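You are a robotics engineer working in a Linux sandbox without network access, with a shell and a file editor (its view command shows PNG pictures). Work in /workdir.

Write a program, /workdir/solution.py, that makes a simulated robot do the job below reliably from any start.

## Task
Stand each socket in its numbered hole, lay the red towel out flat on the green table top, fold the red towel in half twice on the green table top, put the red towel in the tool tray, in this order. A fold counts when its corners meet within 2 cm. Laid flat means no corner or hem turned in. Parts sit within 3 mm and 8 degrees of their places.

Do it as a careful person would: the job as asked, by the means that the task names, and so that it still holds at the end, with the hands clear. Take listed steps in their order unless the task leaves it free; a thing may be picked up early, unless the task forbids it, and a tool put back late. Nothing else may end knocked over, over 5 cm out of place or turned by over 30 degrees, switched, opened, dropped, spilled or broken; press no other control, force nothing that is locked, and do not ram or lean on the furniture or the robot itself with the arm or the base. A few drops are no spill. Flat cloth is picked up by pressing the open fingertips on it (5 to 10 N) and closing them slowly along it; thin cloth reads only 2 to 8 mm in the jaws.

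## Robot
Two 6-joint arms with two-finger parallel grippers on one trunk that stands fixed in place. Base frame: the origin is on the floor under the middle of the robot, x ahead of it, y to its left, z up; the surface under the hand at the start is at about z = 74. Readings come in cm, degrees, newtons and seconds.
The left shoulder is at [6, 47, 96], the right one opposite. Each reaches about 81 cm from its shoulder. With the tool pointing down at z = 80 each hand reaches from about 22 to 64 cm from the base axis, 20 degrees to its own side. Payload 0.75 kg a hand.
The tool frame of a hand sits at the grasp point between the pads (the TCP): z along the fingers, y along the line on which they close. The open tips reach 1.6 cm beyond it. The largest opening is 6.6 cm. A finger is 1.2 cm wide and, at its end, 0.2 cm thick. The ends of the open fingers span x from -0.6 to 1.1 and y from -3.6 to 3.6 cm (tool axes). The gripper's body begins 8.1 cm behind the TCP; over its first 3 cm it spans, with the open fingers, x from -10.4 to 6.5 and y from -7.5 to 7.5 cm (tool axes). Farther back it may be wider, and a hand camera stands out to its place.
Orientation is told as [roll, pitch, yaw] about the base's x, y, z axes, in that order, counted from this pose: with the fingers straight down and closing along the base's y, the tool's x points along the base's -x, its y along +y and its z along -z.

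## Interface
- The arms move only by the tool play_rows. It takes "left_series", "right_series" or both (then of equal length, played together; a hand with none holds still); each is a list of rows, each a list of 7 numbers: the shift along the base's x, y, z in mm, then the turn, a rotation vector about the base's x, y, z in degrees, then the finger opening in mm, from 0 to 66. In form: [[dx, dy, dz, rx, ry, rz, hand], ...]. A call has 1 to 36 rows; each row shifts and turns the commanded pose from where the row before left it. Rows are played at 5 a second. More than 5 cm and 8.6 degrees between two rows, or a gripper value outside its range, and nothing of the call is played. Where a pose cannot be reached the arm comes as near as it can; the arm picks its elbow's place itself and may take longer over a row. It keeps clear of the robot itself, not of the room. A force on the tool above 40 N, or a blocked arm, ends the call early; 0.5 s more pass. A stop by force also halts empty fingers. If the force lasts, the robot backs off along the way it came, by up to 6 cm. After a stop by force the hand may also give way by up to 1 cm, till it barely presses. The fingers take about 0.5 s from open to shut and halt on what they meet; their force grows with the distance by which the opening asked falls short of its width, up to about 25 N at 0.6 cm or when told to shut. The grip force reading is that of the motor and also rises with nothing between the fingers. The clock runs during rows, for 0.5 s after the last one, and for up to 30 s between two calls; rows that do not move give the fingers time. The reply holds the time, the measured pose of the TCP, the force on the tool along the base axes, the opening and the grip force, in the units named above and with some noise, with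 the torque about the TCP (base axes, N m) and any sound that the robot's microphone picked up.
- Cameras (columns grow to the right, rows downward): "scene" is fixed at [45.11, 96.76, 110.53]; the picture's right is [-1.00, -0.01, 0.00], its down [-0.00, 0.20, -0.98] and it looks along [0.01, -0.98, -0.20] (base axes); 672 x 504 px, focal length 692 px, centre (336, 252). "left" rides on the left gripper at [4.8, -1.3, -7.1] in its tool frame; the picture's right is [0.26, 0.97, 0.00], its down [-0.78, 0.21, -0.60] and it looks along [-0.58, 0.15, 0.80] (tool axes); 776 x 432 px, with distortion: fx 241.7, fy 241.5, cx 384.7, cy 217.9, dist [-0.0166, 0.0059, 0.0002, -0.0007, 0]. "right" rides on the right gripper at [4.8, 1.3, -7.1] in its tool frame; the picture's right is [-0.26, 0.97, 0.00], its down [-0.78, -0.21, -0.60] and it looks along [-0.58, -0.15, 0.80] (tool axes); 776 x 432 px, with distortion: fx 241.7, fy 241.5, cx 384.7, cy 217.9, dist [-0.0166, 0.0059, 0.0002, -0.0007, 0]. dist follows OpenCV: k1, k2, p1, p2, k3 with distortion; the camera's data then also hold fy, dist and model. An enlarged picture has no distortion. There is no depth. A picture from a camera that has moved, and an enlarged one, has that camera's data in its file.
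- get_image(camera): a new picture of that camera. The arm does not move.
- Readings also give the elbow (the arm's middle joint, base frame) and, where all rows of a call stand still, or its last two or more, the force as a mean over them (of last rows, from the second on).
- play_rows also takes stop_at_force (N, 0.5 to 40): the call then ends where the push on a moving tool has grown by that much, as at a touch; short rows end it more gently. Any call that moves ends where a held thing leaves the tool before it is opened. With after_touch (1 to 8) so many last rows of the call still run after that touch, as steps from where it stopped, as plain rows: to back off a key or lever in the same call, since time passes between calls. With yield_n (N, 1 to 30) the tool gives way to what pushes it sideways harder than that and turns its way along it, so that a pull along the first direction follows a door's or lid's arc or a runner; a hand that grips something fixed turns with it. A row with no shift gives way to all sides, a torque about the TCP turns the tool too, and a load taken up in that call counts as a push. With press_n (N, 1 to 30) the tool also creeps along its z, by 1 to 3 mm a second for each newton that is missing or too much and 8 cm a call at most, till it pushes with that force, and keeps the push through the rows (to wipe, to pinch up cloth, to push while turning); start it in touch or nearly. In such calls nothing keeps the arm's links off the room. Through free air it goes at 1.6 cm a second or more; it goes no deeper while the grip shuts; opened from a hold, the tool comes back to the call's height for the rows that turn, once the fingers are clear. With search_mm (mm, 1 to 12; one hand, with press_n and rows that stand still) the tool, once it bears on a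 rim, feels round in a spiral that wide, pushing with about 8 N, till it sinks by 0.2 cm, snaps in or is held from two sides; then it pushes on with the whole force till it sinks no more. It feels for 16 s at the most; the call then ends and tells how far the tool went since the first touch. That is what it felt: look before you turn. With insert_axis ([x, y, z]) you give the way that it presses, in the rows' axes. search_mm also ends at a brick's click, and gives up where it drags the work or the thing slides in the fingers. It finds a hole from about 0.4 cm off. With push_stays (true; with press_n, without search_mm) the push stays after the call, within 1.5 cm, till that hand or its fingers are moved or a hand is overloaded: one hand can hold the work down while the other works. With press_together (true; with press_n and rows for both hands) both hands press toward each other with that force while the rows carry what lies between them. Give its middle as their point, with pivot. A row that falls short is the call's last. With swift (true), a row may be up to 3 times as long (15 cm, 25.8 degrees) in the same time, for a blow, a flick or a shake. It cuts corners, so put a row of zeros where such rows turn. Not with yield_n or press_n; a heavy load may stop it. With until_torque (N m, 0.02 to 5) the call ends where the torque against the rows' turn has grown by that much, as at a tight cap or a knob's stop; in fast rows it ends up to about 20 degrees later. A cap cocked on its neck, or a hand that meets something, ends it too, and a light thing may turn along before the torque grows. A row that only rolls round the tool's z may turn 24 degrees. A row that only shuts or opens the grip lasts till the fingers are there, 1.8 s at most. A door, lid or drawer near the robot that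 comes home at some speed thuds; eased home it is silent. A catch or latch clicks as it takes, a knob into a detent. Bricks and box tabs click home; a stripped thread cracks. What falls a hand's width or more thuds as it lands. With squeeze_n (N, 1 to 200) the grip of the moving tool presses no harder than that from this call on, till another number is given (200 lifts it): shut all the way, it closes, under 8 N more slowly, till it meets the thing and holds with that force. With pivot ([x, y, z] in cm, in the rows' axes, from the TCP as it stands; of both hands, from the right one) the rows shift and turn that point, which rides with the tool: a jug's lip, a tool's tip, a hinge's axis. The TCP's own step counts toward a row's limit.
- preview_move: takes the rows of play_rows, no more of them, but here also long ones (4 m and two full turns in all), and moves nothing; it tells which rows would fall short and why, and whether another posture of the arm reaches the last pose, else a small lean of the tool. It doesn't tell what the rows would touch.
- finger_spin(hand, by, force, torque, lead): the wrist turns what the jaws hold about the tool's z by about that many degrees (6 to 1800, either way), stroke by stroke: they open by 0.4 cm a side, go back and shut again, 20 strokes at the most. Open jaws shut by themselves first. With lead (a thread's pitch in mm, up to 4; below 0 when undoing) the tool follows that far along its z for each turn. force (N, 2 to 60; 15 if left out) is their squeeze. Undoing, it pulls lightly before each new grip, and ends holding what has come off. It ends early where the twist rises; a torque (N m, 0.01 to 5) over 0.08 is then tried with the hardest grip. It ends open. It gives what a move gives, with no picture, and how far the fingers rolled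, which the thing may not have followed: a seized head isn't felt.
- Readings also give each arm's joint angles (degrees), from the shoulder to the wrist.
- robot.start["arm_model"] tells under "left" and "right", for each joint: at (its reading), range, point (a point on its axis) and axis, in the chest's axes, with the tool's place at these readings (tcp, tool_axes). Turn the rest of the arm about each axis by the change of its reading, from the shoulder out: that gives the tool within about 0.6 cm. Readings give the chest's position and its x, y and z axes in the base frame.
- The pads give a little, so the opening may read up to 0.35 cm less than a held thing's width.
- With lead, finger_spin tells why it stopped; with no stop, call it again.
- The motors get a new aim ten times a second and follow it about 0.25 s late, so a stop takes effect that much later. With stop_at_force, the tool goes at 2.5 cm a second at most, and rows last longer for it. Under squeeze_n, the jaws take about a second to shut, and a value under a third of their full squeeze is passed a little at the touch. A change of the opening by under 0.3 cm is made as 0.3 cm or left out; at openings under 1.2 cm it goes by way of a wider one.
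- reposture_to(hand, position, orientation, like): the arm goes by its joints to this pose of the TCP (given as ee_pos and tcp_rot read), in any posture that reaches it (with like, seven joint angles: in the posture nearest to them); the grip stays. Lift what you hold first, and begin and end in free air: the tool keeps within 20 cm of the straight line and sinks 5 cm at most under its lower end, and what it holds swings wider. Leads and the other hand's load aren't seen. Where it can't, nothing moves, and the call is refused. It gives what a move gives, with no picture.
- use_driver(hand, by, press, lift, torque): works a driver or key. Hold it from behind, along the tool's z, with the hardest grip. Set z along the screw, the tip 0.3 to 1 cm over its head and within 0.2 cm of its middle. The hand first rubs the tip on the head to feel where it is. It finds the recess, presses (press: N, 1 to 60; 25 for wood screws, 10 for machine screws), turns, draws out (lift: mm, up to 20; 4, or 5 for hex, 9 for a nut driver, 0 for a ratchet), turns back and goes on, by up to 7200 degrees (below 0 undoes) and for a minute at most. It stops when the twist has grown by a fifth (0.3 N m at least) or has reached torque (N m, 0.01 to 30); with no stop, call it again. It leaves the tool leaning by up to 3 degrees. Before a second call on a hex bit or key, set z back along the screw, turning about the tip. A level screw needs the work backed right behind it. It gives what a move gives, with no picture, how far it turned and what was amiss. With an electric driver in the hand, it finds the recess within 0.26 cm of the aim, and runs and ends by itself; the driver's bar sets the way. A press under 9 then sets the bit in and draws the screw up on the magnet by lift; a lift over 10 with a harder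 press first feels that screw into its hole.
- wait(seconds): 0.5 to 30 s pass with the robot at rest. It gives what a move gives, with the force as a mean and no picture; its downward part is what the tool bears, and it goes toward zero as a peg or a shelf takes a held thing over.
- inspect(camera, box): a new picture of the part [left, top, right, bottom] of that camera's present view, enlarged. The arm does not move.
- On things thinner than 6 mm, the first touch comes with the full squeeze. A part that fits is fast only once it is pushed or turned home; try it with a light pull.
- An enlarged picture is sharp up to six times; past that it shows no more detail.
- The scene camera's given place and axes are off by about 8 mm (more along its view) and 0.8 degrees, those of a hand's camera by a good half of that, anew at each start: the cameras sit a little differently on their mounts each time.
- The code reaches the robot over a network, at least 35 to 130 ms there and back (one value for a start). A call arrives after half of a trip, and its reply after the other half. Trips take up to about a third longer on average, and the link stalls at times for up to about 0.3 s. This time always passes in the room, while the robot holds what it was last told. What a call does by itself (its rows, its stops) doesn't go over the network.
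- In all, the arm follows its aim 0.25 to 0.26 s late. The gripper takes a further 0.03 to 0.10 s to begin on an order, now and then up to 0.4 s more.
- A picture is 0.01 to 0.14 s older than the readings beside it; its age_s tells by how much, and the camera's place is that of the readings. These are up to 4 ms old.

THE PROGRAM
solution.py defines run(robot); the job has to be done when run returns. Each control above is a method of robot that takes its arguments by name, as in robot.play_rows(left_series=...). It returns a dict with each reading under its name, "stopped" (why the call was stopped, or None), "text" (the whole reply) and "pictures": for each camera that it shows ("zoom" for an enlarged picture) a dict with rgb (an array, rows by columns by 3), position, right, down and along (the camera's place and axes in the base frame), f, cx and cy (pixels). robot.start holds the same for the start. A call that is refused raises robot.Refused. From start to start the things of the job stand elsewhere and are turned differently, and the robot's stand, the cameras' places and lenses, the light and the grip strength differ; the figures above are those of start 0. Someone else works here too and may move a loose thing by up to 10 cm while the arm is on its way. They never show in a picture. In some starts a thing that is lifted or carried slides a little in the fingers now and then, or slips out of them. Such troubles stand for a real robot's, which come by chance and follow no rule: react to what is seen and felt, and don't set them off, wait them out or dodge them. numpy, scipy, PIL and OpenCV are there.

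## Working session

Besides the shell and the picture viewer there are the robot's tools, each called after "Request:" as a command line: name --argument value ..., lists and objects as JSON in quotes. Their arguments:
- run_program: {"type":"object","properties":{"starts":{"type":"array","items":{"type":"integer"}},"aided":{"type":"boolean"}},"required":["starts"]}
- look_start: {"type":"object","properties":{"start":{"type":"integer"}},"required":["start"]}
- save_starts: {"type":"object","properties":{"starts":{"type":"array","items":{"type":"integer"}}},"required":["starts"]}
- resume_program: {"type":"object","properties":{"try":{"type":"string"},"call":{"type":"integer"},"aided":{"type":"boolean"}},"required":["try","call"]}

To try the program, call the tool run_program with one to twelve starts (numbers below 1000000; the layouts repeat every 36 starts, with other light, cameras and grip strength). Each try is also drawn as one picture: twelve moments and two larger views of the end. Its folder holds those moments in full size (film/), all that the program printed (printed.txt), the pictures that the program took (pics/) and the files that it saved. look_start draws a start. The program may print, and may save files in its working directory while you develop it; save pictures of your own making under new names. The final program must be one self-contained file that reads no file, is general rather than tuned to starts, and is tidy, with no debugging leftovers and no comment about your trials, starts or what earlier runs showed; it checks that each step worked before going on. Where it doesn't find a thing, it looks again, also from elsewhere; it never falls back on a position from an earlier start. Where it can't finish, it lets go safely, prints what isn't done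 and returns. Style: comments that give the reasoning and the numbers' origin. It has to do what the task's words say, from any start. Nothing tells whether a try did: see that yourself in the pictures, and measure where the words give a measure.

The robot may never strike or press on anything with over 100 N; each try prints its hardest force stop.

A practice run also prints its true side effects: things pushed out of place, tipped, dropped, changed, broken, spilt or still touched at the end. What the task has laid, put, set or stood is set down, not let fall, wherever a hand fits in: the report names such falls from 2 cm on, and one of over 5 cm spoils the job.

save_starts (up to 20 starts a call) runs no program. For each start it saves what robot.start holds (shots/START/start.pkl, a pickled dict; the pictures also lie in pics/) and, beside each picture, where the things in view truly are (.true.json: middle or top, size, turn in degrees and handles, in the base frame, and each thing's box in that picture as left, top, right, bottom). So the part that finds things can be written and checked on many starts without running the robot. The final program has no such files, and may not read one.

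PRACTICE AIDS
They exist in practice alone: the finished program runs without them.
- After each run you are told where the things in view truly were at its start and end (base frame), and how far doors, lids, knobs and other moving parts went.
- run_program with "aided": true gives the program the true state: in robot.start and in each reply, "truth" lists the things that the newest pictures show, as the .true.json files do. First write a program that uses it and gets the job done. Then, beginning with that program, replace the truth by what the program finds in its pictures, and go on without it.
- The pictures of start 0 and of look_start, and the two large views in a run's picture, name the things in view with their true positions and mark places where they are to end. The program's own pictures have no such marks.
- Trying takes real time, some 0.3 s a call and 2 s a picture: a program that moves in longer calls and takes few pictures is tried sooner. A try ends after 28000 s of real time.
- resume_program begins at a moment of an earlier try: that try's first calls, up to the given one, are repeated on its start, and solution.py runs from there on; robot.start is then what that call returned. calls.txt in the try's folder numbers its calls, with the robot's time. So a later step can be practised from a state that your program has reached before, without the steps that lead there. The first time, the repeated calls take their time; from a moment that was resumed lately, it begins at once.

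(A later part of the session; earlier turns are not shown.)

```bash
cd /workdir/dev; ls; wc -l p1_core.py p2_vision.py p3_sockets.py p4_towel.py hooks.py e13.py; cat p4_towel.py
```

```text
ba.py
ba2.py
ba_10.pkl
ba_23.pkl
build.sh
devlib.py
e1.py
e10.py
e11.py
e12.py
e13.py
e2.py
e3.py
e4.py
e5.py
e6.py
e7.py
e8.py
e9.py
err_10.pkl
err_23.pkl
fit.py
hooks.py
kin.py
lag.py
mkres.py
mock.py
mont.py
old_p4_v1.py
old_p4_v2.py
old_p4_v3.py
outl.pkl
p1_core.py
p2_vision.py
p3_sockets.py
p4_towel.py
res.py
t_cal.py
t_cal2.py
t_col.py
t_cov.py
t_creep.py
t_data.py
t_err.py
t_fk.py
t_geo.py
t_grip.py
t_grip2.py
t_hang.py
t_ins.py
t_lag.py
t_lag2.py
t_lag3.py
t_lag4.py
t_lay.py
t_lay2.py
t_mask.py
t_out.py
t_pin.py
t_plan.py
t_show.py
t_sock.py
t_v1.py
x0.py
x1.py
x2.py
x3.py
x4.py
x5.py
  535 p1_core.py
  304 p2_vision.py
  444 p3_sockets.py
  429 p4_towel.py
   48 hooks.py
   83 e13.py
 1843 total
from p3_sockets import *  # dev


# ---------------------------------------------------------------------------- seeing the towel

CLOTH = TABLE + 0.15                # the top of one flat layer
FLAT = np.array([29.3, 39.3])       # depth and width of the flat towel's outline, measured in pictures


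def quadrilateral(line):
    """The corners where the four straight sides of a line meet, as [left, right][near, far]."""
    corners = cv2.boxPoints(cv2.minAreaRect(line.astype(np.float32))).astype(float)
    for within in (3.0, 1.2, 0.8):
        sides = []
        for a, b in zip(corners, np.roll(corners, -1, 0)):
            along, off = own(np.r_[(a + b) / 2, bearing(b - a)], line).T
            points = line[(np.abs(off) < within) & (np.abs(along) < 0.42 * norm(b - a))]
            fit = cv2.fitLine(np.float32(points if len(points) > 8 else [a, b]), cv2.DIST_L1, 0, 0.01, 0.01).ravel()
            sides.append(np.r_[left_of(fit[:2]), -left_of(fit[:2]) @ fit[2:]])
        meets = np.cross(np.roll(sides, 1, 0), sides)
        corners = meets[:, :2] / meets[:, 2:]
    return np.array([side[np.argsort(side[:, 0])] for side in corners[np.argsort(-corners[:, 1])].reshape(2, 2, 2)])


class Tip:
    """A point of the outline that sticks out. likeness (0 to 1) tells how like a corner it looks."""

    def __init__(self, index, place, inward, likeness):
        self.index, self.place, self.inward, self.likeness = index, place, inward, likeness


class Outline:
    """The towel as it lies, from several views: it covers what no view shows bare."""

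    def __init__(self, views):
        self.views = views
        self.plan = plan = Plan((20, -64), (90, 40), 0.15)
        red, bare = [], []
        for view in views:
            free, (hue, saturation, value) = unhidden(view), view.colours()
            seen = view.sees(plan, TABLE, 1.6)
            other = view.green() | ((hue > 24) & (saturation > 0.4) & (value > 0.15))
            red.append((view.from_above(plan, CLOTH, np.float32(view.red() & free)) > 0.5) & seen)
            bare.append((view.from_above(plan, CLOTH, np.float32(other & free)) > 0.5) & seen)
        self.red, self.bare = np.sum(red, 0), np.sum(bare, 0)
        cloth = cv2.morphologyEx(np.uint8((self.red > 0) & (self.bare == 0)), cv2.MORPH_CLOSE, disc(2))
        contour = max(cv2.findContours(cloth, cv2.RETR_EXTERNAL, cv2.CHAIN_APPROX_NONE)[0], key=cv2.contourArea)
        self.area = cv2.contourArea(contour) * plan.cell ** 2
        self.mask = cv2.drawContours(np.zeros_like(cloth), [contour], -1, 1, -1)
        line = plan.place(contour[:, 0, ::-1])
        line = ndimage.gaussian_filter1d(line, 1.0, axis=0, mode="wrap")
        line = np.r_[line, line[:1]]
        length = np.r_[0, np.cumsum(norm(np.diff(line, axis=0)))]
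        at = np.arange(0, length[-1], 0.25)
        self.line = np.stack([np.interp(at, length, each) for each in line.T], -1)
        self.middle = plan.points[self.mask > 0].mean(0)
        self.corners = quadrilateral(self.line)
        outward, leftward = self.corners[:, 1] - self.corners[:, 0], self.corners[0] - self.corners[1]
        self.depths, self.widths = norm(outward), norm(leftward)
        self.outward, self.leftward = unit(outward.sum(0)), unit(leftward.sum(0))
        self.dents = norm(self.corners[:, :, None] - self.line).min(-1)

    def bends(self, span):
        """At each point of the outline, the inner angle between chords of this length, and the way in."""
        steps = int(span / 0.25)
        ahead, behind = (unit(np.roll(self.line, k, 0) - self.line) for k in (-steps, steps))
        angle = (bearing(behind.T) - bearing(ahead.T)) % (2 * np.pi)
        return angle, direction(bearing(ahead.T) + angle / 2).T

    def tips(self):
        """A corner is square both close by and farther off, and lies flat: folds stand up, so
        that some views show red beyond the outline."""
        (angle, inward), (wide, _) = self.bends(3.0), self.bends(6.0)
        outside = cv2.distanceTransform(1 - self.mask, cv2.DIST_L2, 3) * self.plan.cell
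        spill = self.plan.points[(self.red > 0) & (outside > 0.2) & (outside < 3)]
        tips = []
        for i in np.flatnonzero((angle == ndimage.minimum_filter1d(angle, 17, mode="wrap")) & (angle < 150 * DEG)):
            spilt = min((norm(spill - self.line[i]) < 4).sum() * self.plan.cell ** 2, 3)
            unlike = ((angle[i] / DEG - 92) / 22) ** 2 + ((wide[i] / DEG - 90) / 18) ** 2 + spilt / 3
            tips.append(Tip(i, self.line[i], inward[i], 1 / (1 + unlike)))
        return tips

    def bow(self, a, b):
        """How far the outline between two tips strays from the straight line, on average."""
        first, last = min((a.index, b.index), (b.index, a.index), key=lambda ends: (ends[1] - ends[0]) % len(self.line))
        points = np.roll(self.line, -first, 0)[:(last - first) % len(self.line)]
        return np.abs((points - a.place) @ left_of(unit(b.place - a.place))).mean()

    def is_flat(self):
        """A corner turned in by 2 cm leaves a dent of 1.4; a turned hem is wider than 1.2."""
        return (self.area > 0.97 * FLAT.prod() and self.dents.max() < 1.4
                and self.depths.min() > FLAT[0] - 1.2 and self.widths.min() > FLAT[1] - 1.2)


# ---------------------------------------------------------------------------- handling the towel

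MIDDLE = 1.0                # y on which the towel is worked, clear of the tray and the block
HAND_GAP = 3.5              # the robot itself stops hands that are within 1.3 by hand_gap()
HOLDS = 0.1                 # one layer reads 0.17 in the jaws, and none reads 0


def tipped(tip, axes):
    """The pose that has the fingertips at tip."""
    return tip - TIP * axes[:, 2], axes


def shifted(pose, shift):
    return pose[0] + shift, pose[1]


def reaching(arm, tip, heading, tilt):
    """A pose in free air with the fingertips at tip. The hand has this heading and tilt, and then
    leans away from the shoulder as little as it must to get there."""
    tip = np.array(tip, float)
    out = at_height(left_of(direction(arm.radial(tip))), 0)
    poses = []
    for more in sorted(np.arange(-30, 71, 2.5) * DEG, key=abs):
        poses.append(tipped(tip, turn(-more * out) @ hand_axes(heading, tilt)))
        if arm.margin(poses[-1]) > 2 * DEG:
            return poses[-1]
    return max(poses, key=arm.margin)


def reaching_look(arm, place, roll):
    """A pose for looking down from a place, leaning out as little as it must."""
    poses = [looking(arm, place, tilt, roll) for tilt in range(-5, 50, 5)]
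    return next((pose for pose in poses if arm.margin(pose) > 8 * DEG), poses[-1])


def heading_of(arm):
    """The heading that a hand would have with level jaws."""
    return arm.radial(arm.tip()) + wrap(bearing(arm.pose()[1][:, 1]) - np.pi / 2 - arm.radial(arm.tip()))


class Grip:
    """A pinch with both fingertips on the cloth, either side of place. gather is the way that the
    hand goes as the jaws close, so that the finger toward the towel's bulk stands still."""

    def __init__(self, arm, place, heading, tilt, opening, gather):
        self.arm, self.place, self.heading, self.tilt = arm, place, heading, tilt
        self.opening, self.gather, self.press, self.least_tilt = opening, gather, 7.0, 0

    def pose(self, height):
        return tipped(at_height(self.place, TABLE + height), hand_axes(self.heading, self.tilt))

    def level_at(self, place):
        """Move the grip to a place, tilted, or else swung toward the shoulder's line, as little as the reach needs."""
        radial = self.arm.radial(place)
        swing = wrap(heading_of(self.arm) - radial)
        self.place = place
        for share, self.tilt in itertools.product(np.linspace(1, 0, 9), np.arange(self.least_tilt, 36 * DEG, 5 * DEG)):
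            self.heading = radial + share * swing
            if min(self.arm.margin(shifted(self.pose(-1), at_height(-k * self.gather, 0))) for k in (0, 2)) > 0:
                break

    def holding_at(self, place, height, spin=0.0):
        return reaching(self.arm, at_height(place, TABLE + height), self.heading + spin, self.tilt)


class Towel:
    def __init__(self, rig, obstacles):
        self.rig, self.obstacles = rig, obstacles
        self.outline = None
        self.let_go, self.span = np.zeros((0, 2)), 0     # where the last spreading ended, and how wide
        self.opening, self.press, self.back = 6.2, 7.0, 0.6  # dev

    # ------------------------------------------------------------ looking

    def look(self):
        """See the towel from four places, which between them leave nothing hidden by the fingers."""
        rig, views = self.rig, []
        shift = MIDDLE if self.outline is not None else -14
        for x, y, roll in ((43, 16, 30), (38, 15, -30)):
            rig.move({arm: [reaching_look(arm, (x, shift + arm.side * y, 105), arm.side * roll)] for arm in rig.arms},
                     speed=20, rest=2, openings=dict.fromkeys(rig.arms, FULL_OPEN))
            views += [rig.look(arm) for arm in rig.arms]
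        self.outline = o = Outline(views)
        keep('outline', (self.outline.line, 4))  # dev
        note('OUTLINE area', int(o.area), 'middle', o.middle, o.depths, o.widths, o.dents.ravel()); tw('seen')  # dev

    # ------------------------------------------------------------ choosing grips

    def unobstructed(self, grip):
        place, axes = grip.pose(0)
        tips = np.array([[0, side * grip.opening / 2, TIP] for side in (-1, 1)] * 10)
        points = place + np.linspace(tips, HAND_CORNERS, 6).reshape(-1, 3) @ axes.T
        return (points[:2, 0].min() > self.rig.front + 0.5 and self.rig.wall_gap((place, axes)) > 1
                and all(((beyond(pose, size, points) > 1.5) | (points[:, 2] > top + 1)).all() for pose, size, top in self.obstacles))

    def grips_at(self, arm, place, across, opening, gather=0.0, cost=0.0, least_tilt=0.0):
        """The grips with level jaws that an arm can take at a place, closing along the angle across;
        the best come first."""
        found = []
        for side in (-1, 1):
            swing = wrap(across + side * np.pi / 2 - arm.radial(place))
            for tilt in np.arange(least_tilt, 36 * DEG, 5 * DEG) if abs(swing) < 120 * DEG else ():
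                grip = Grip(arm, place, arm.radial(place) + swing, tilt, opening, gather * direction(across))
                if min(arm.margin(grip.pose(height)) for height in (-1, 4)) > 0 and self.unobstructed(grip):
                    grip.press = self.press  # dev
                    grip.cost, grip.least_tilt = cost + 0.5 * tilt + 0.2 * abs(swing), least_tilt
                    found.append(grip)
                    break
        return sorted(found, key=lambda grip: grip.cost)

    def corner_grips(self, arm, tip, least_tilt=0.0):
        """Grips with the outer finger just inside a corner, best closing along its diagonal."""
        found = []
        for off in np.arange(-45, 46, 15) * DEG:
            across = bearing(tip.inward) + off
            place = tip.place + 1.7 * tip.inward + self.opening / 2 * direction(across)
            found += self.grips_at(arm, place, across, self.opening, self.opening / 2, 2 * abs(off), least_tilt)
        return sorted(found, key=lambda grip: grip.cost)

    def pair(self, choices):
        """The best two grips that the hands can take together, keeping apart on their way, and hold
        side by side. choices(arm, least_tilt) gives a hand's grips; tilting takes the hands' backs apart."""
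        pairs = [two for tilt in (0, 20 * DEG, 30 * DEG) for two in itertools.product(*[choices(arm, tilt) for arm in self.rig.arms])]
        for a, b in sorted(pairs, key=lambda two: two[0].cost + two[1].cost):
            spin = wrap(np.pi / 2 - bearing(a.place - b.place))
            width = norm(a.place + 1.6 * a.gather - b.place - 1.6 * b.gather) - 1
            if not all(-150 * DEG < grip.arm.side * (grip.heading + spin) < 70 * DEG for grip in (a, b)):
                continue
            poses = [[between(grip.arm.pose(), grip.pose(4), share) for grip in (a, b)] for share in (0.5, 0.75, 1)]
            poses.append([shifted(grip.pose(0), at_height(grip.gather, 0)) for grip in (a, b)])
            poses.append([grip.holding_at((45, grip.arm.side * max(width, 15) / 2), 20, spin) for grip in (a, b)])
            if all(self.rig.hand_gap(*two) > HAND_GAP for two in poses):
                return [a, b]
        return None

    def promise(self, a, b):
        """How likely two tips are to be the ends of one edge, best of a long one."""
        held = [(norm(self.let_go - tip.place) < 7).any() for tip in (a, b)]
        likeness = [max(tip.likeness, 0.5 * was) for tip, was in zip((a, b), held)]
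        length, straight = norm(a.place - b.place), 1 / (1 + (self.outline.bow(a, b) / 1.5) ** 2)
        edge = 1 + straight * np.interp(length, [24, 27, 33, 36, 40, 42], [0.2, 0.5, 0.6, 2, 2, 0])
        # What a long edge has left unspread, the other long edge puts right. After a short edge
        # or a diagonal, a long edge starts from either of the corners that were held.
        next_best = sum(held) == (0 if 31 < self.span < 41 else 1)
        return (np.sqrt(np.prod(likeness)) * edge * np.interp(length, [15, 22, 40, 44], [0.8, 1, 1, 0.4])
                * (1 if next_best else 0.25 if all(held) else 0.5))

    def spreading_grips(self):
        rig = self.rig
        pairs = [(a, b) for a, b in itertools.permutations(self.outline.tips(), 2)
                 if norm(a.place - b.place) > 20 and unit(a.place - b.place)[1] > -0.3]
        for a, b in sorted(pairs, key=lambda two: -self.promise(*two) * (1 + 0.05 * unit(two[0].place - two[1].place)[1])):
            grips = self.pair(lambda arm, tilt: self.corner_grips(arm, a if arm is rig.left else b, tilt))
            if grips:
                note('CHOSEN', self.promise(a, b), *[x for t in (a, b) for x in (t.place, t.likeness, label(t.place))], 'best', max(self.promise(*p) for p in pairs))  # dev
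                return grips, (a.inward + b.inward) @ left_of(a.place - b.place) > 0
        return None

    # ------------------------------------------------------------ taking hold and letting go

    def holding(self, grips):
        return all(grip.arm.opening > HOLDS for grip in grips)

    def press_down(self, grips, forces):
        """Press the fingertips on the table; gives how far each hand stays above its aim."""
        goals = {}
        for grip, force in zip(grips, forces):
            # The shoulder is a spring: the hand presses with 19000 / reach^2 N for each cm that it is held back.
            depth = force * norm(grip.place - grip.arm.shoulder[:2]) ** 2 / 19000
            goals[grip.arm] = grip.pose(0.2 + 0.8 * np.sin(grip.tilt) - depth)
        self.rig.move({arm: [goal] for arm, goal in goals.items()}, speed=3, rest=1)
        return {arm: (arm.pose()[0] - goal[0])[2] for arm, goal in goals.items()}

    def slide_jaws(self, grips, openings, shares):
        """Take the jaws through openings, while the hands go these shares of their gathering way."""
        self.rig.play({grip.arm: grip.arm.rows([shifted(grip.arm.pose(), at_height(share * grip.gather, 0)) for share in shares])
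                       for grip in grips}, {grip.arm: openings for grip in grips})

    def pinch(self, grips):
        """Press the open fingertips on the cloth, close them along it and lift; True if all hold."""
        rig, arms, opening = self.rig, [grip.arm for grip in grips], grips[0].opening
        for arm in rig.arms:
            if arm not in arms:
                rig.go(arm, looking(arm, (36, 32 * arm.side, 100), 0), speed=20)
        rig.move({grip.arm: [grip.holding_at(grip.place, 9)] for grip in grips}, speed=20, openings=dict.fromkeys(arms, opening))
        rig.move({grip.arm: [grip.pose(3)] for grip in grips}, speed=8)
        rig.move({grip.arm: [grip.pose(1.2)] for grip in grips}, speed=5)
        short = self.press_down(grips, [grip.press for grip in grips])
        for grip in grips:  # dev
            grip.log = dict(arm=grip.arm.name, call=CLOCK[1], tilt=round(grip.tilt / DEG), short=short[grip.arm], off=grip.arm.tip() - at_height(grip.place, TABLE), heading=grip.heading, place=grip.place, before=tw(None), opening=grip.opening, press=grip.press, gather=grip.gather)  # dev
        self.slide_jaws(grips, [*np.linspace(opening, 1.4, 7)[1:], 0.0, 0.0], np.minimum(np.arange(1, 9) / 7, 1))
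        for grip in grips: grip.log.update(shut=grip.arm.opening, shuttip=grip.arm.tip(), shutc=tw(None))  # dev
        rig.move({arm: [shifted(arm.pose(), (short[arm] + 3) * UP)] for arm in arms}, speed=5)
        for grip in grips: grip.log.update(lifted=grip.arm.opening, motor=rig.robot.last[grip.arm.name + '_gripper_force'], tip=grip.arm.tip(), corners=tw(None))  # dev
        note('pinch', *[(g.log['arm'], int(g.heading / DEG), g.log['tilt'], g.log['shut'], g.log['lifted'], g.log['motor']) for g in grips]); tw('pinched')  # dev
        for grip in grips: keep('grip' + grip.arm.name, grip.log)  # dev
        if self.holding(grips):
            return True
        self.set_down(grips)
        return False

    def unpinch(self, grips):
        """Undo the pinches: press on the table and open the jaws along it, which draws each ridge flat."""
        rig, opening = self.rig, grips[0].opening
        for grip in grips:
            grip.level_at(grip.arm.tip()[:2] + self.back * grip.gather)
        rig.move({grip.arm: [grip.pose(0.8)] for grip in grips}, speed=5)
        short = self.press_down(grips, [4.0] * len(grips))
        tw('pressed')  # dev
        self.slide_jaws(grips, [*np.linspace(1.0, opening, 6), opening], -(1.3 + self.back) * np.minimum(np.arange(1, 8) / 6, 1))
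        tw('opened')  # dev
        self.lift_off(grips, max(short.values()))

    def lift_off(self, grips, short=0.0):
        arms = [grip.arm for grip in grips]
        self.rig.move({arm: [shifted(arm.pose(), (short + 4) * UP)] for arm in arms}, speed=5)
        tw('left')  # dev
        self.rig.move({arm: [reaching(arm, arm.tip() + 8 * UP, heading_of(arm), 15 * DEG)] for arm in arms}, speed=15)

    def carry(self, grips, ways, **options):
        """Take the grips along their ways ([pose, ...] for each); True if the towel came along."""
        return self.rig.move({grip.arm: way for grip, way in zip(grips, ways)}, **options) and self.holding(grips)

    def set_down(self, grips):
        """Lower whatever the hands still hold to the table, well inside its edge, and let go."""
        def way(grip):
            x, y, z = grip.arm.tip() - TABLE * UP
            x = np.clip(x, self.rig.front + 12, 56) if z > 6 else x
            return [grip.holding_at((x, y), height, heading_of(grip.arm) - grip.heading) for height in (min(z, 6), 2.5)]

        self.carry(grips, [way(grip) for grip in grips], speed=10)
        held = [grip for grip in grips if self.holding([grip])]
        if held:
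            self.unpinch(held)
        self.lift_off([grip for grip in grips if grip not in held] or grips)

    def lay(self, grips, ends, toward, stops):
        """Take the grips through stops, each a way short of their ends and a height."""
        def through(stops, **options):
            return self.carry(grips, [[grip.holding_at(end - short * toward, height) for short, height in stops]
                                      for grip, end in zip(grips, ends)], **options)

        held = through(stops[:1], speed=12, rest=3)
        tw('hanging')  # dev
        held = held and through(stops[1:-1], speed=9) and through(stops[-1:], speed=4)
        tw('down')  # dev
        return held

    def drag_over_edge(self, grips, ends, hanging, height):
        """Let the cloth hang down past the table's near edge and drag it up over that edge: its hem
        never has to land on end, and what still hangs keeps the rest taut."""
        run = np.mean(ends, 0)[0] - self.rig.front + 3.5
        return self.lay(grips, ends, np.array([1, 0]),
                        [(run, hanging + 2.5), (run, hanging - 5), (run - 5, hanging - 6), (2, height + 1.2), (0, height)])

    def touch_down(self, grips, ends, toward, hanging, run, height):
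        """Land the hem at a flat angle, so that it trails, and lay the rest behind the hands. Where the
        run is shorter than the cloth, a step back half way takes up the rest in a soft pleat."""
        pleat = max(hanging + 4 - run, 0) / 2
        half = (run - 7 - pleat) / 2
        return self.lay(grips, ends, toward,
                        [(run, hanging + 2), (run - 7, hanging - 2.5), (half, (hanging + pleat) / 2),
                         (half + pleat, (hanging - pleat) / 2), (2, height + 1.2), (0, height)])

    # ------------------------------------------------------------ laying out

    def stretch(self, grips):
        """Part the hands until the cloth between them holds them back, then slacken it; gives their distance."""
        rig, lag = self.rig, 0

        def part(by):
            before = norm(rig.left.tip() - rig.right.tip())
            rig.move({arm: [shifted(arm.pose(), [0, arm.side * by / 2, 0])] for arm in rig.arms}, speed=4, rest=1)
            return before, norm(rig.left.tip() - rig.right.tip())

        width = 0
        while lag < 0.8 and width < 50 and self.holding(grips):
            before, width = part(2.0)
            lag = max(lag + 2.0 - (width - before), 0)
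        return part(-lag - 1.0)[1]

    def spread(self, grips, outward):
        """Lift the towel by two grips, stretch it between them and lay it down, the same side up."""
        rig = self.rig
        if not self.pinch(grips):
            return False
        line, centre = (rig.left.tip() - rig.right.tip())[:2], (rig.left.tip() + rig.right.tip())[:2] / 2
        spin, width = wrap(np.pi / 2 - bearing(line)), max(norm(line) - 1.0, 15)

        def rising(grip, share):
            half = (norm(line) + share * (width - norm(line))) / 2 * direction(bearing(line) + share * spin)
            place = centre + share * ((42 if outward else 50, MIDDLE) - centre) + grip.arm.side * half
            return grip.holding_at(place, 8 + 18 * share, share * spin)

        note('spread', outward, int(spin / DEG), *[int((g.heading + spin) / DEG) for g in grips])  # dev
        held = self.carry(grips, [[rising(grip, share) for share in (0.1, 0.4, 0.7, 1)] for grip in grips], speed=12)
        for grip in grips:
            grip.heading, grip.gather = grip.heading + spin, about_z(spin)[:2, :2] @ grip.gather
        if held:
            width = self.stretch(grips)
            self.span = width + sum(2 * abs(grip.gather[1]) for grip in grips)
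            note('eased', width, self.span, rig.left.opening, rig.right.opening); tw('taut')  # dev
            inset = 1.2 + np.mean([2 * abs(grip.gather[0]) for grip in grips])
            hanging = (39 if self.span < 31 else 29) - inset + 0.5
            end = min(rig.front + 3 + hanging, 59) if outward else rig.front + 4 + inset
            ends = [np.array([end, MIDDLE + grip.arm.side * width / 2]) for grip in grips]
            if not self.holding(grips):
                held = False
            elif outward and self.span > 31:
                held = self.drag_over_edge(grips, ends, hanging, 2.5)
            else:
                held = self.touch_down(grips, ends, np.array([1 if outward else -1, 0]), hanging,
                                       end - rig.front if outward else 70 - end, 2.5)
        self.let_go = np.array([grip.arm.tip()[:2] - 2 * grip.gather for grip in grips if held]).reshape(-1, 2)
        self.unpinch(grips) if held else self.set_down(grips)
        return held

    def draw_in(self):
        """Drag the towel by one hand to where both can reach it."""
        rig, goal = self.rig, np.array([45, MIDDLE])
        arm = rig.left if self.outline.middle[1] > MIDDLE else rig.right
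        for tip in sorted(self.outline.tips(), key=lambda tip: norm(tip.place - goal)):
            for grip in self.corner_grips(arm, tip)[:1]:
                to = grip.place + goal - self.outline.middle - arm.shoulder[:2]
                to = arm.shoulder[:2] + unit(to) * min(norm(to), 62)
                if self.pinch([grip]):
                    self.carry([grip], [[grip.holding_at(grip.place, 7), grip.holding_at(to, 5.5)]], speed=12)
                    self.set_down([grip])
                self.let_go = np.zeros((0, 2))
                return

    def improve(self):
        chosen = norm(self.outline.middle - (45, MIDDLE)) < 14 and self.spreading_grips()
        self.spread(*chosen) if chosen else self.draw_in()
        self.look()
```

```bash
cd /workdir/dev; cat e13.py; cat hooks.py; cat build.sh
```

```text
from p4_towel import *  # dev
from hooks import *  # dev

def meet(tag):
    c = tw(None)[:, :2]
    note('MEET', tag, 'a', c[0] - c[1], c[3] - c[2], 'b', c[0] - c[3], c[1] - c[2], 'max', norm(c[:, None] - c).max(), 'z', tw(None)[:, 2])

def drop(t, grips):
    t.rig.jaws({g.arm: [2.0, 4.0] for g in grips}); tw('opened')
    t.lift_off(grips)

def first(t, rng):
    rig, o = t.rig, t.outline
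    w, edge = rng.choice([5.2, 6.4]), rng.random() < 0.6
    t.press = 7.0
    grips = t.pair(lambda arm, tilt: t.grips_at(arm, o.corners[int(arm is rig.right)].mean(0) - arm.side * 1.8 * o.leftward, bearing(o.outward), w, least_tilt=tilt))
    note('FOLD1 w', w, 'edge', edge)
    if not t.pinch(grips): return
    L = o.depths.mean() / 2 - w / 2; spin = -bearing(o.outward)
    places = [g.arm.tip()[:2] for g in grips]; width = norm(places[0] - places[1])
    t.carry(grips, [[g.holding_at(p, L + 3)] for g, p in zip(grips, places)], speed=8, rest=1); tw('up')
    for g in grips: g.heading += spin
    ends = [np.array([rig.front + 5 + L if edge else rig.front + 9 + L, -1 + g.arm.side * width / 2]) for g in grips]
    t.drag_over_edge(grips, ends, L, 2.2) if edge else t.touch_down(grips, ends, np.array([1, 0]), L, L + 9, 2.2)
    drop(t, grips)

def second(t, rng):
    rig, o = t.rig, t.outline
    w, edge = 6.4, rng.random() < 0.6
    t.press = 11.0
    g = t.grips_at(rig.right, o.corners.mean((0, 1)), bearing(o.leftward), w)[0]
    note('FOLD2 edge', edge)
    if not t.pinch([g]): return
    L = o.widths.mean() / 2 - w / 2; p = g.arm.tip()[:2]; g.tilt = 0
    t.carry([g], [[g.holding_at(p, L + 4)]], speed=8, rest=2); tw('up'); note(g.arm.opening); rig.robot.get_image(camera='scene')
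    g.heading = np.pi / 2
    end = np.array([rig.front + (5 if edge else 9) + L, -10])
    t.drag_over_edge([g], [end], L, 1.5) if edge else t.touch_down([g], [end], np.array([1, 0]), L, L + 9, 1.5)
    p = g.arm.tip()[:2]
    drop(t, [g])
    return p

def stow(t, rng, robot, p):
    rig, o, arm = t.rig, t.outline, t.rig.right
    w, u = 6.0, np.array([1.0, 0]); f = rng.choice([3.0, 6.0])
    t.press = f
    g = t.grips_at(arm, p + (w / 2 - 0.3) * u, np.pi, w, w / 2)[0]
    note('STOW f', f, 'ridge', p, 'far edge', o.corners[:, 1].mean(0))
    rig.go(rig.left, looking(rig.left, (36, 32, 100), 0), speed=20)
    rig.go(arm, g.holding_at(g.place - 2 * u, 9), opening=w, speed=20); rig.look(arm)
    rig.go(arm, shifted(g.pose(1.6), at_height(-2 * u, 0)), speed=6)
    rig.go(arm, g.pose(1.3), speed=4)
    short = t.press_down([g], [f])
    t.slide_jaws([g], [*np.linspace(w, 1.4, 7)[1:], 0.0, 0.0], np.minimum(np.arange(1, 9) / 7, 1))
    L = 16.5; q = arm.tip()[:2]
    t.carry([g], [[g.holding_at(q, 4), g.holding_at(q - 3 * u, 10), g.holding_at(q - 8 * u, L + 6)]], speed=8, rest=2); tw('up'); note('stow opening', arm.opening)
    robot.get_image(camera='scene')
    if not t.holding([g]): return t.lift_off([g])
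    g.heading = 0.0
    t.touch_down([g], [np.array([44.0, -20.0])], np.array([0, -1]), L, L + 7, 1.5)
    drop(t, [g])

def job(robot):
    keep('start', robot.start)
    rng = np.random.default_rng(int(robot.start['pictures']['scene']['rgb'].sum()))
    rig = Rig(robot)
    views = survey(rig)
    t = Towel(rig, [(find_tray(views[:3]), TRAY_SIZE, 78.5), (find_block(views[2:5], range(5)), BLOCK_SIZE, 79)])
    t.opening = rng.choice([5.5, 6.3])
    note('MODE', t.opening)
    t.look()
    while CLOCK[0] < 380:
        o = t.outline; t.press = 7.0
        if not o.is_flat(): t.improve(); continue
        note('FLAT'); t.let_go = np.zeros((0, 2))
        first(t, rng); t.look(); meet('fold1'); o = t.outline; p = None
        for _ in range(2):
            if o.depths.max() < 19 and o.widths.min() > 35:
                p = second(t, rng); t.look(); meet('fold2'); o = t.outline
        if p is not None:
            stow(t, rng, robot, p); t.look(); meet('stow')

run = harness(job)
from p1_core import *  # dev

import pickle, time, os, sys, traceback
np.set_printoptions(precision=2, suppress=True, linewidth=220)
LOG = []; T0 = time.time(); CLOCK = [0.0, 0]; TRUTH = {}
def note(*a):
    a = ['%.2f' % x if isinstance(x, (float, np.floating)) else x for x in a]
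    with open('notes.txt', 'a') as f: print('[c%d t%.0f w%.0f]' % (CLOCK[1], CLOCK[0], time.time() - T0), *a, file=f)
class Recorder:
    def __init__(s, robot):
        s.robot = robot; s.start = robot.start; s.Refused = robot.Refused; s.last = robot.start
        LOG.append(('start', {}, robot.start))
        for t in robot.start.get('truth', []): TRUTH[t['name']] = t
    def __getattr__(s, name):
        def call(**k):
            r = getattr(s.robot, name)(**k); CLOCK[1] += 1
            if 't' in r: CLOCK[0] = r['t']
            if 'left_ee_pos' in r: s.last = r
            for t in r.get('truth', []): TRUTH[t['name']] = t
            q = dict(r)
            if r.get('pictures'): q['pictures'] = {c: {d: e for d, e in p.items() if d != 'rgb'} for c, p in r['pictures'].items()}
            LOG.append((name, k, q))
            if r.get('stopped'): note('STOPPED', r['stopped'])
            for key in r:
                if 'out of reach' in key or 'sound' in key: note('KEY', key, r[key])
            return r
        return call
def tw(tag):
    t = TRUTH.get('red towel')
    if not t: return None
    if tag: note(tag, *[(k, v) if k not in ('own_corners', 'lies_open', 'top_z') else v for k, v in t.items() if k not in ('name', 'box', 'corners', 'centre')])
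    return np.array(t['own_corners'])
STATE = {}
def keep(tag, thing):
    STATE[(CLOCK[1], tag)] = pickle.dumps(thing)
def dump():
    pickle.dump(LOG, open('log.pkl', 'wb')); pickle.dump(STATE, open('state.pkl', 'wb'))
def harness(job):
    def run(robot):
        try: job(Recorder(robot))
        except Exception: note(traceback.format_exc()); print(traceback.format_exc()[-600:])
        dump(); print('calls', CLOCK[1], 't', CLOCK[0], 'wall %.0f' % (time.time() - T0))
    return run
def label(place):
    c = tw(None)
    if c is None: return None
    d = np.linalg.norm(c[:, :2] - place, axis=1)
    return int(d.argmin()) if d.min() < 2.5 else None
#!/bin/bash
# usage: build.sh parts...   (concatenates into ../solution.py, dropping lines marked "# dev")
cd /workdir/dev
keep=0; for f in "$@"; do [ "$f" = hooks.py ] && keep=1; done
python3 - $keep "$@" <<'P'
import sys,re
keep=sys.argv[1]=='1'; out=[]
for f in sys.argv[2:]:
    for l in open(f):
        if re.search(r'# dev\s*$',l) and (not keep or l.startswith('from ')): continue
        out.append(l)
s=''.join(out); s=re.sub(r'\n{4,}','\n\n\n',s)
open('/workdir/solution.py','w').write(s); compile(s,'solution.py','exec'); print(len(s.splitlines()),'lines')
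P
```

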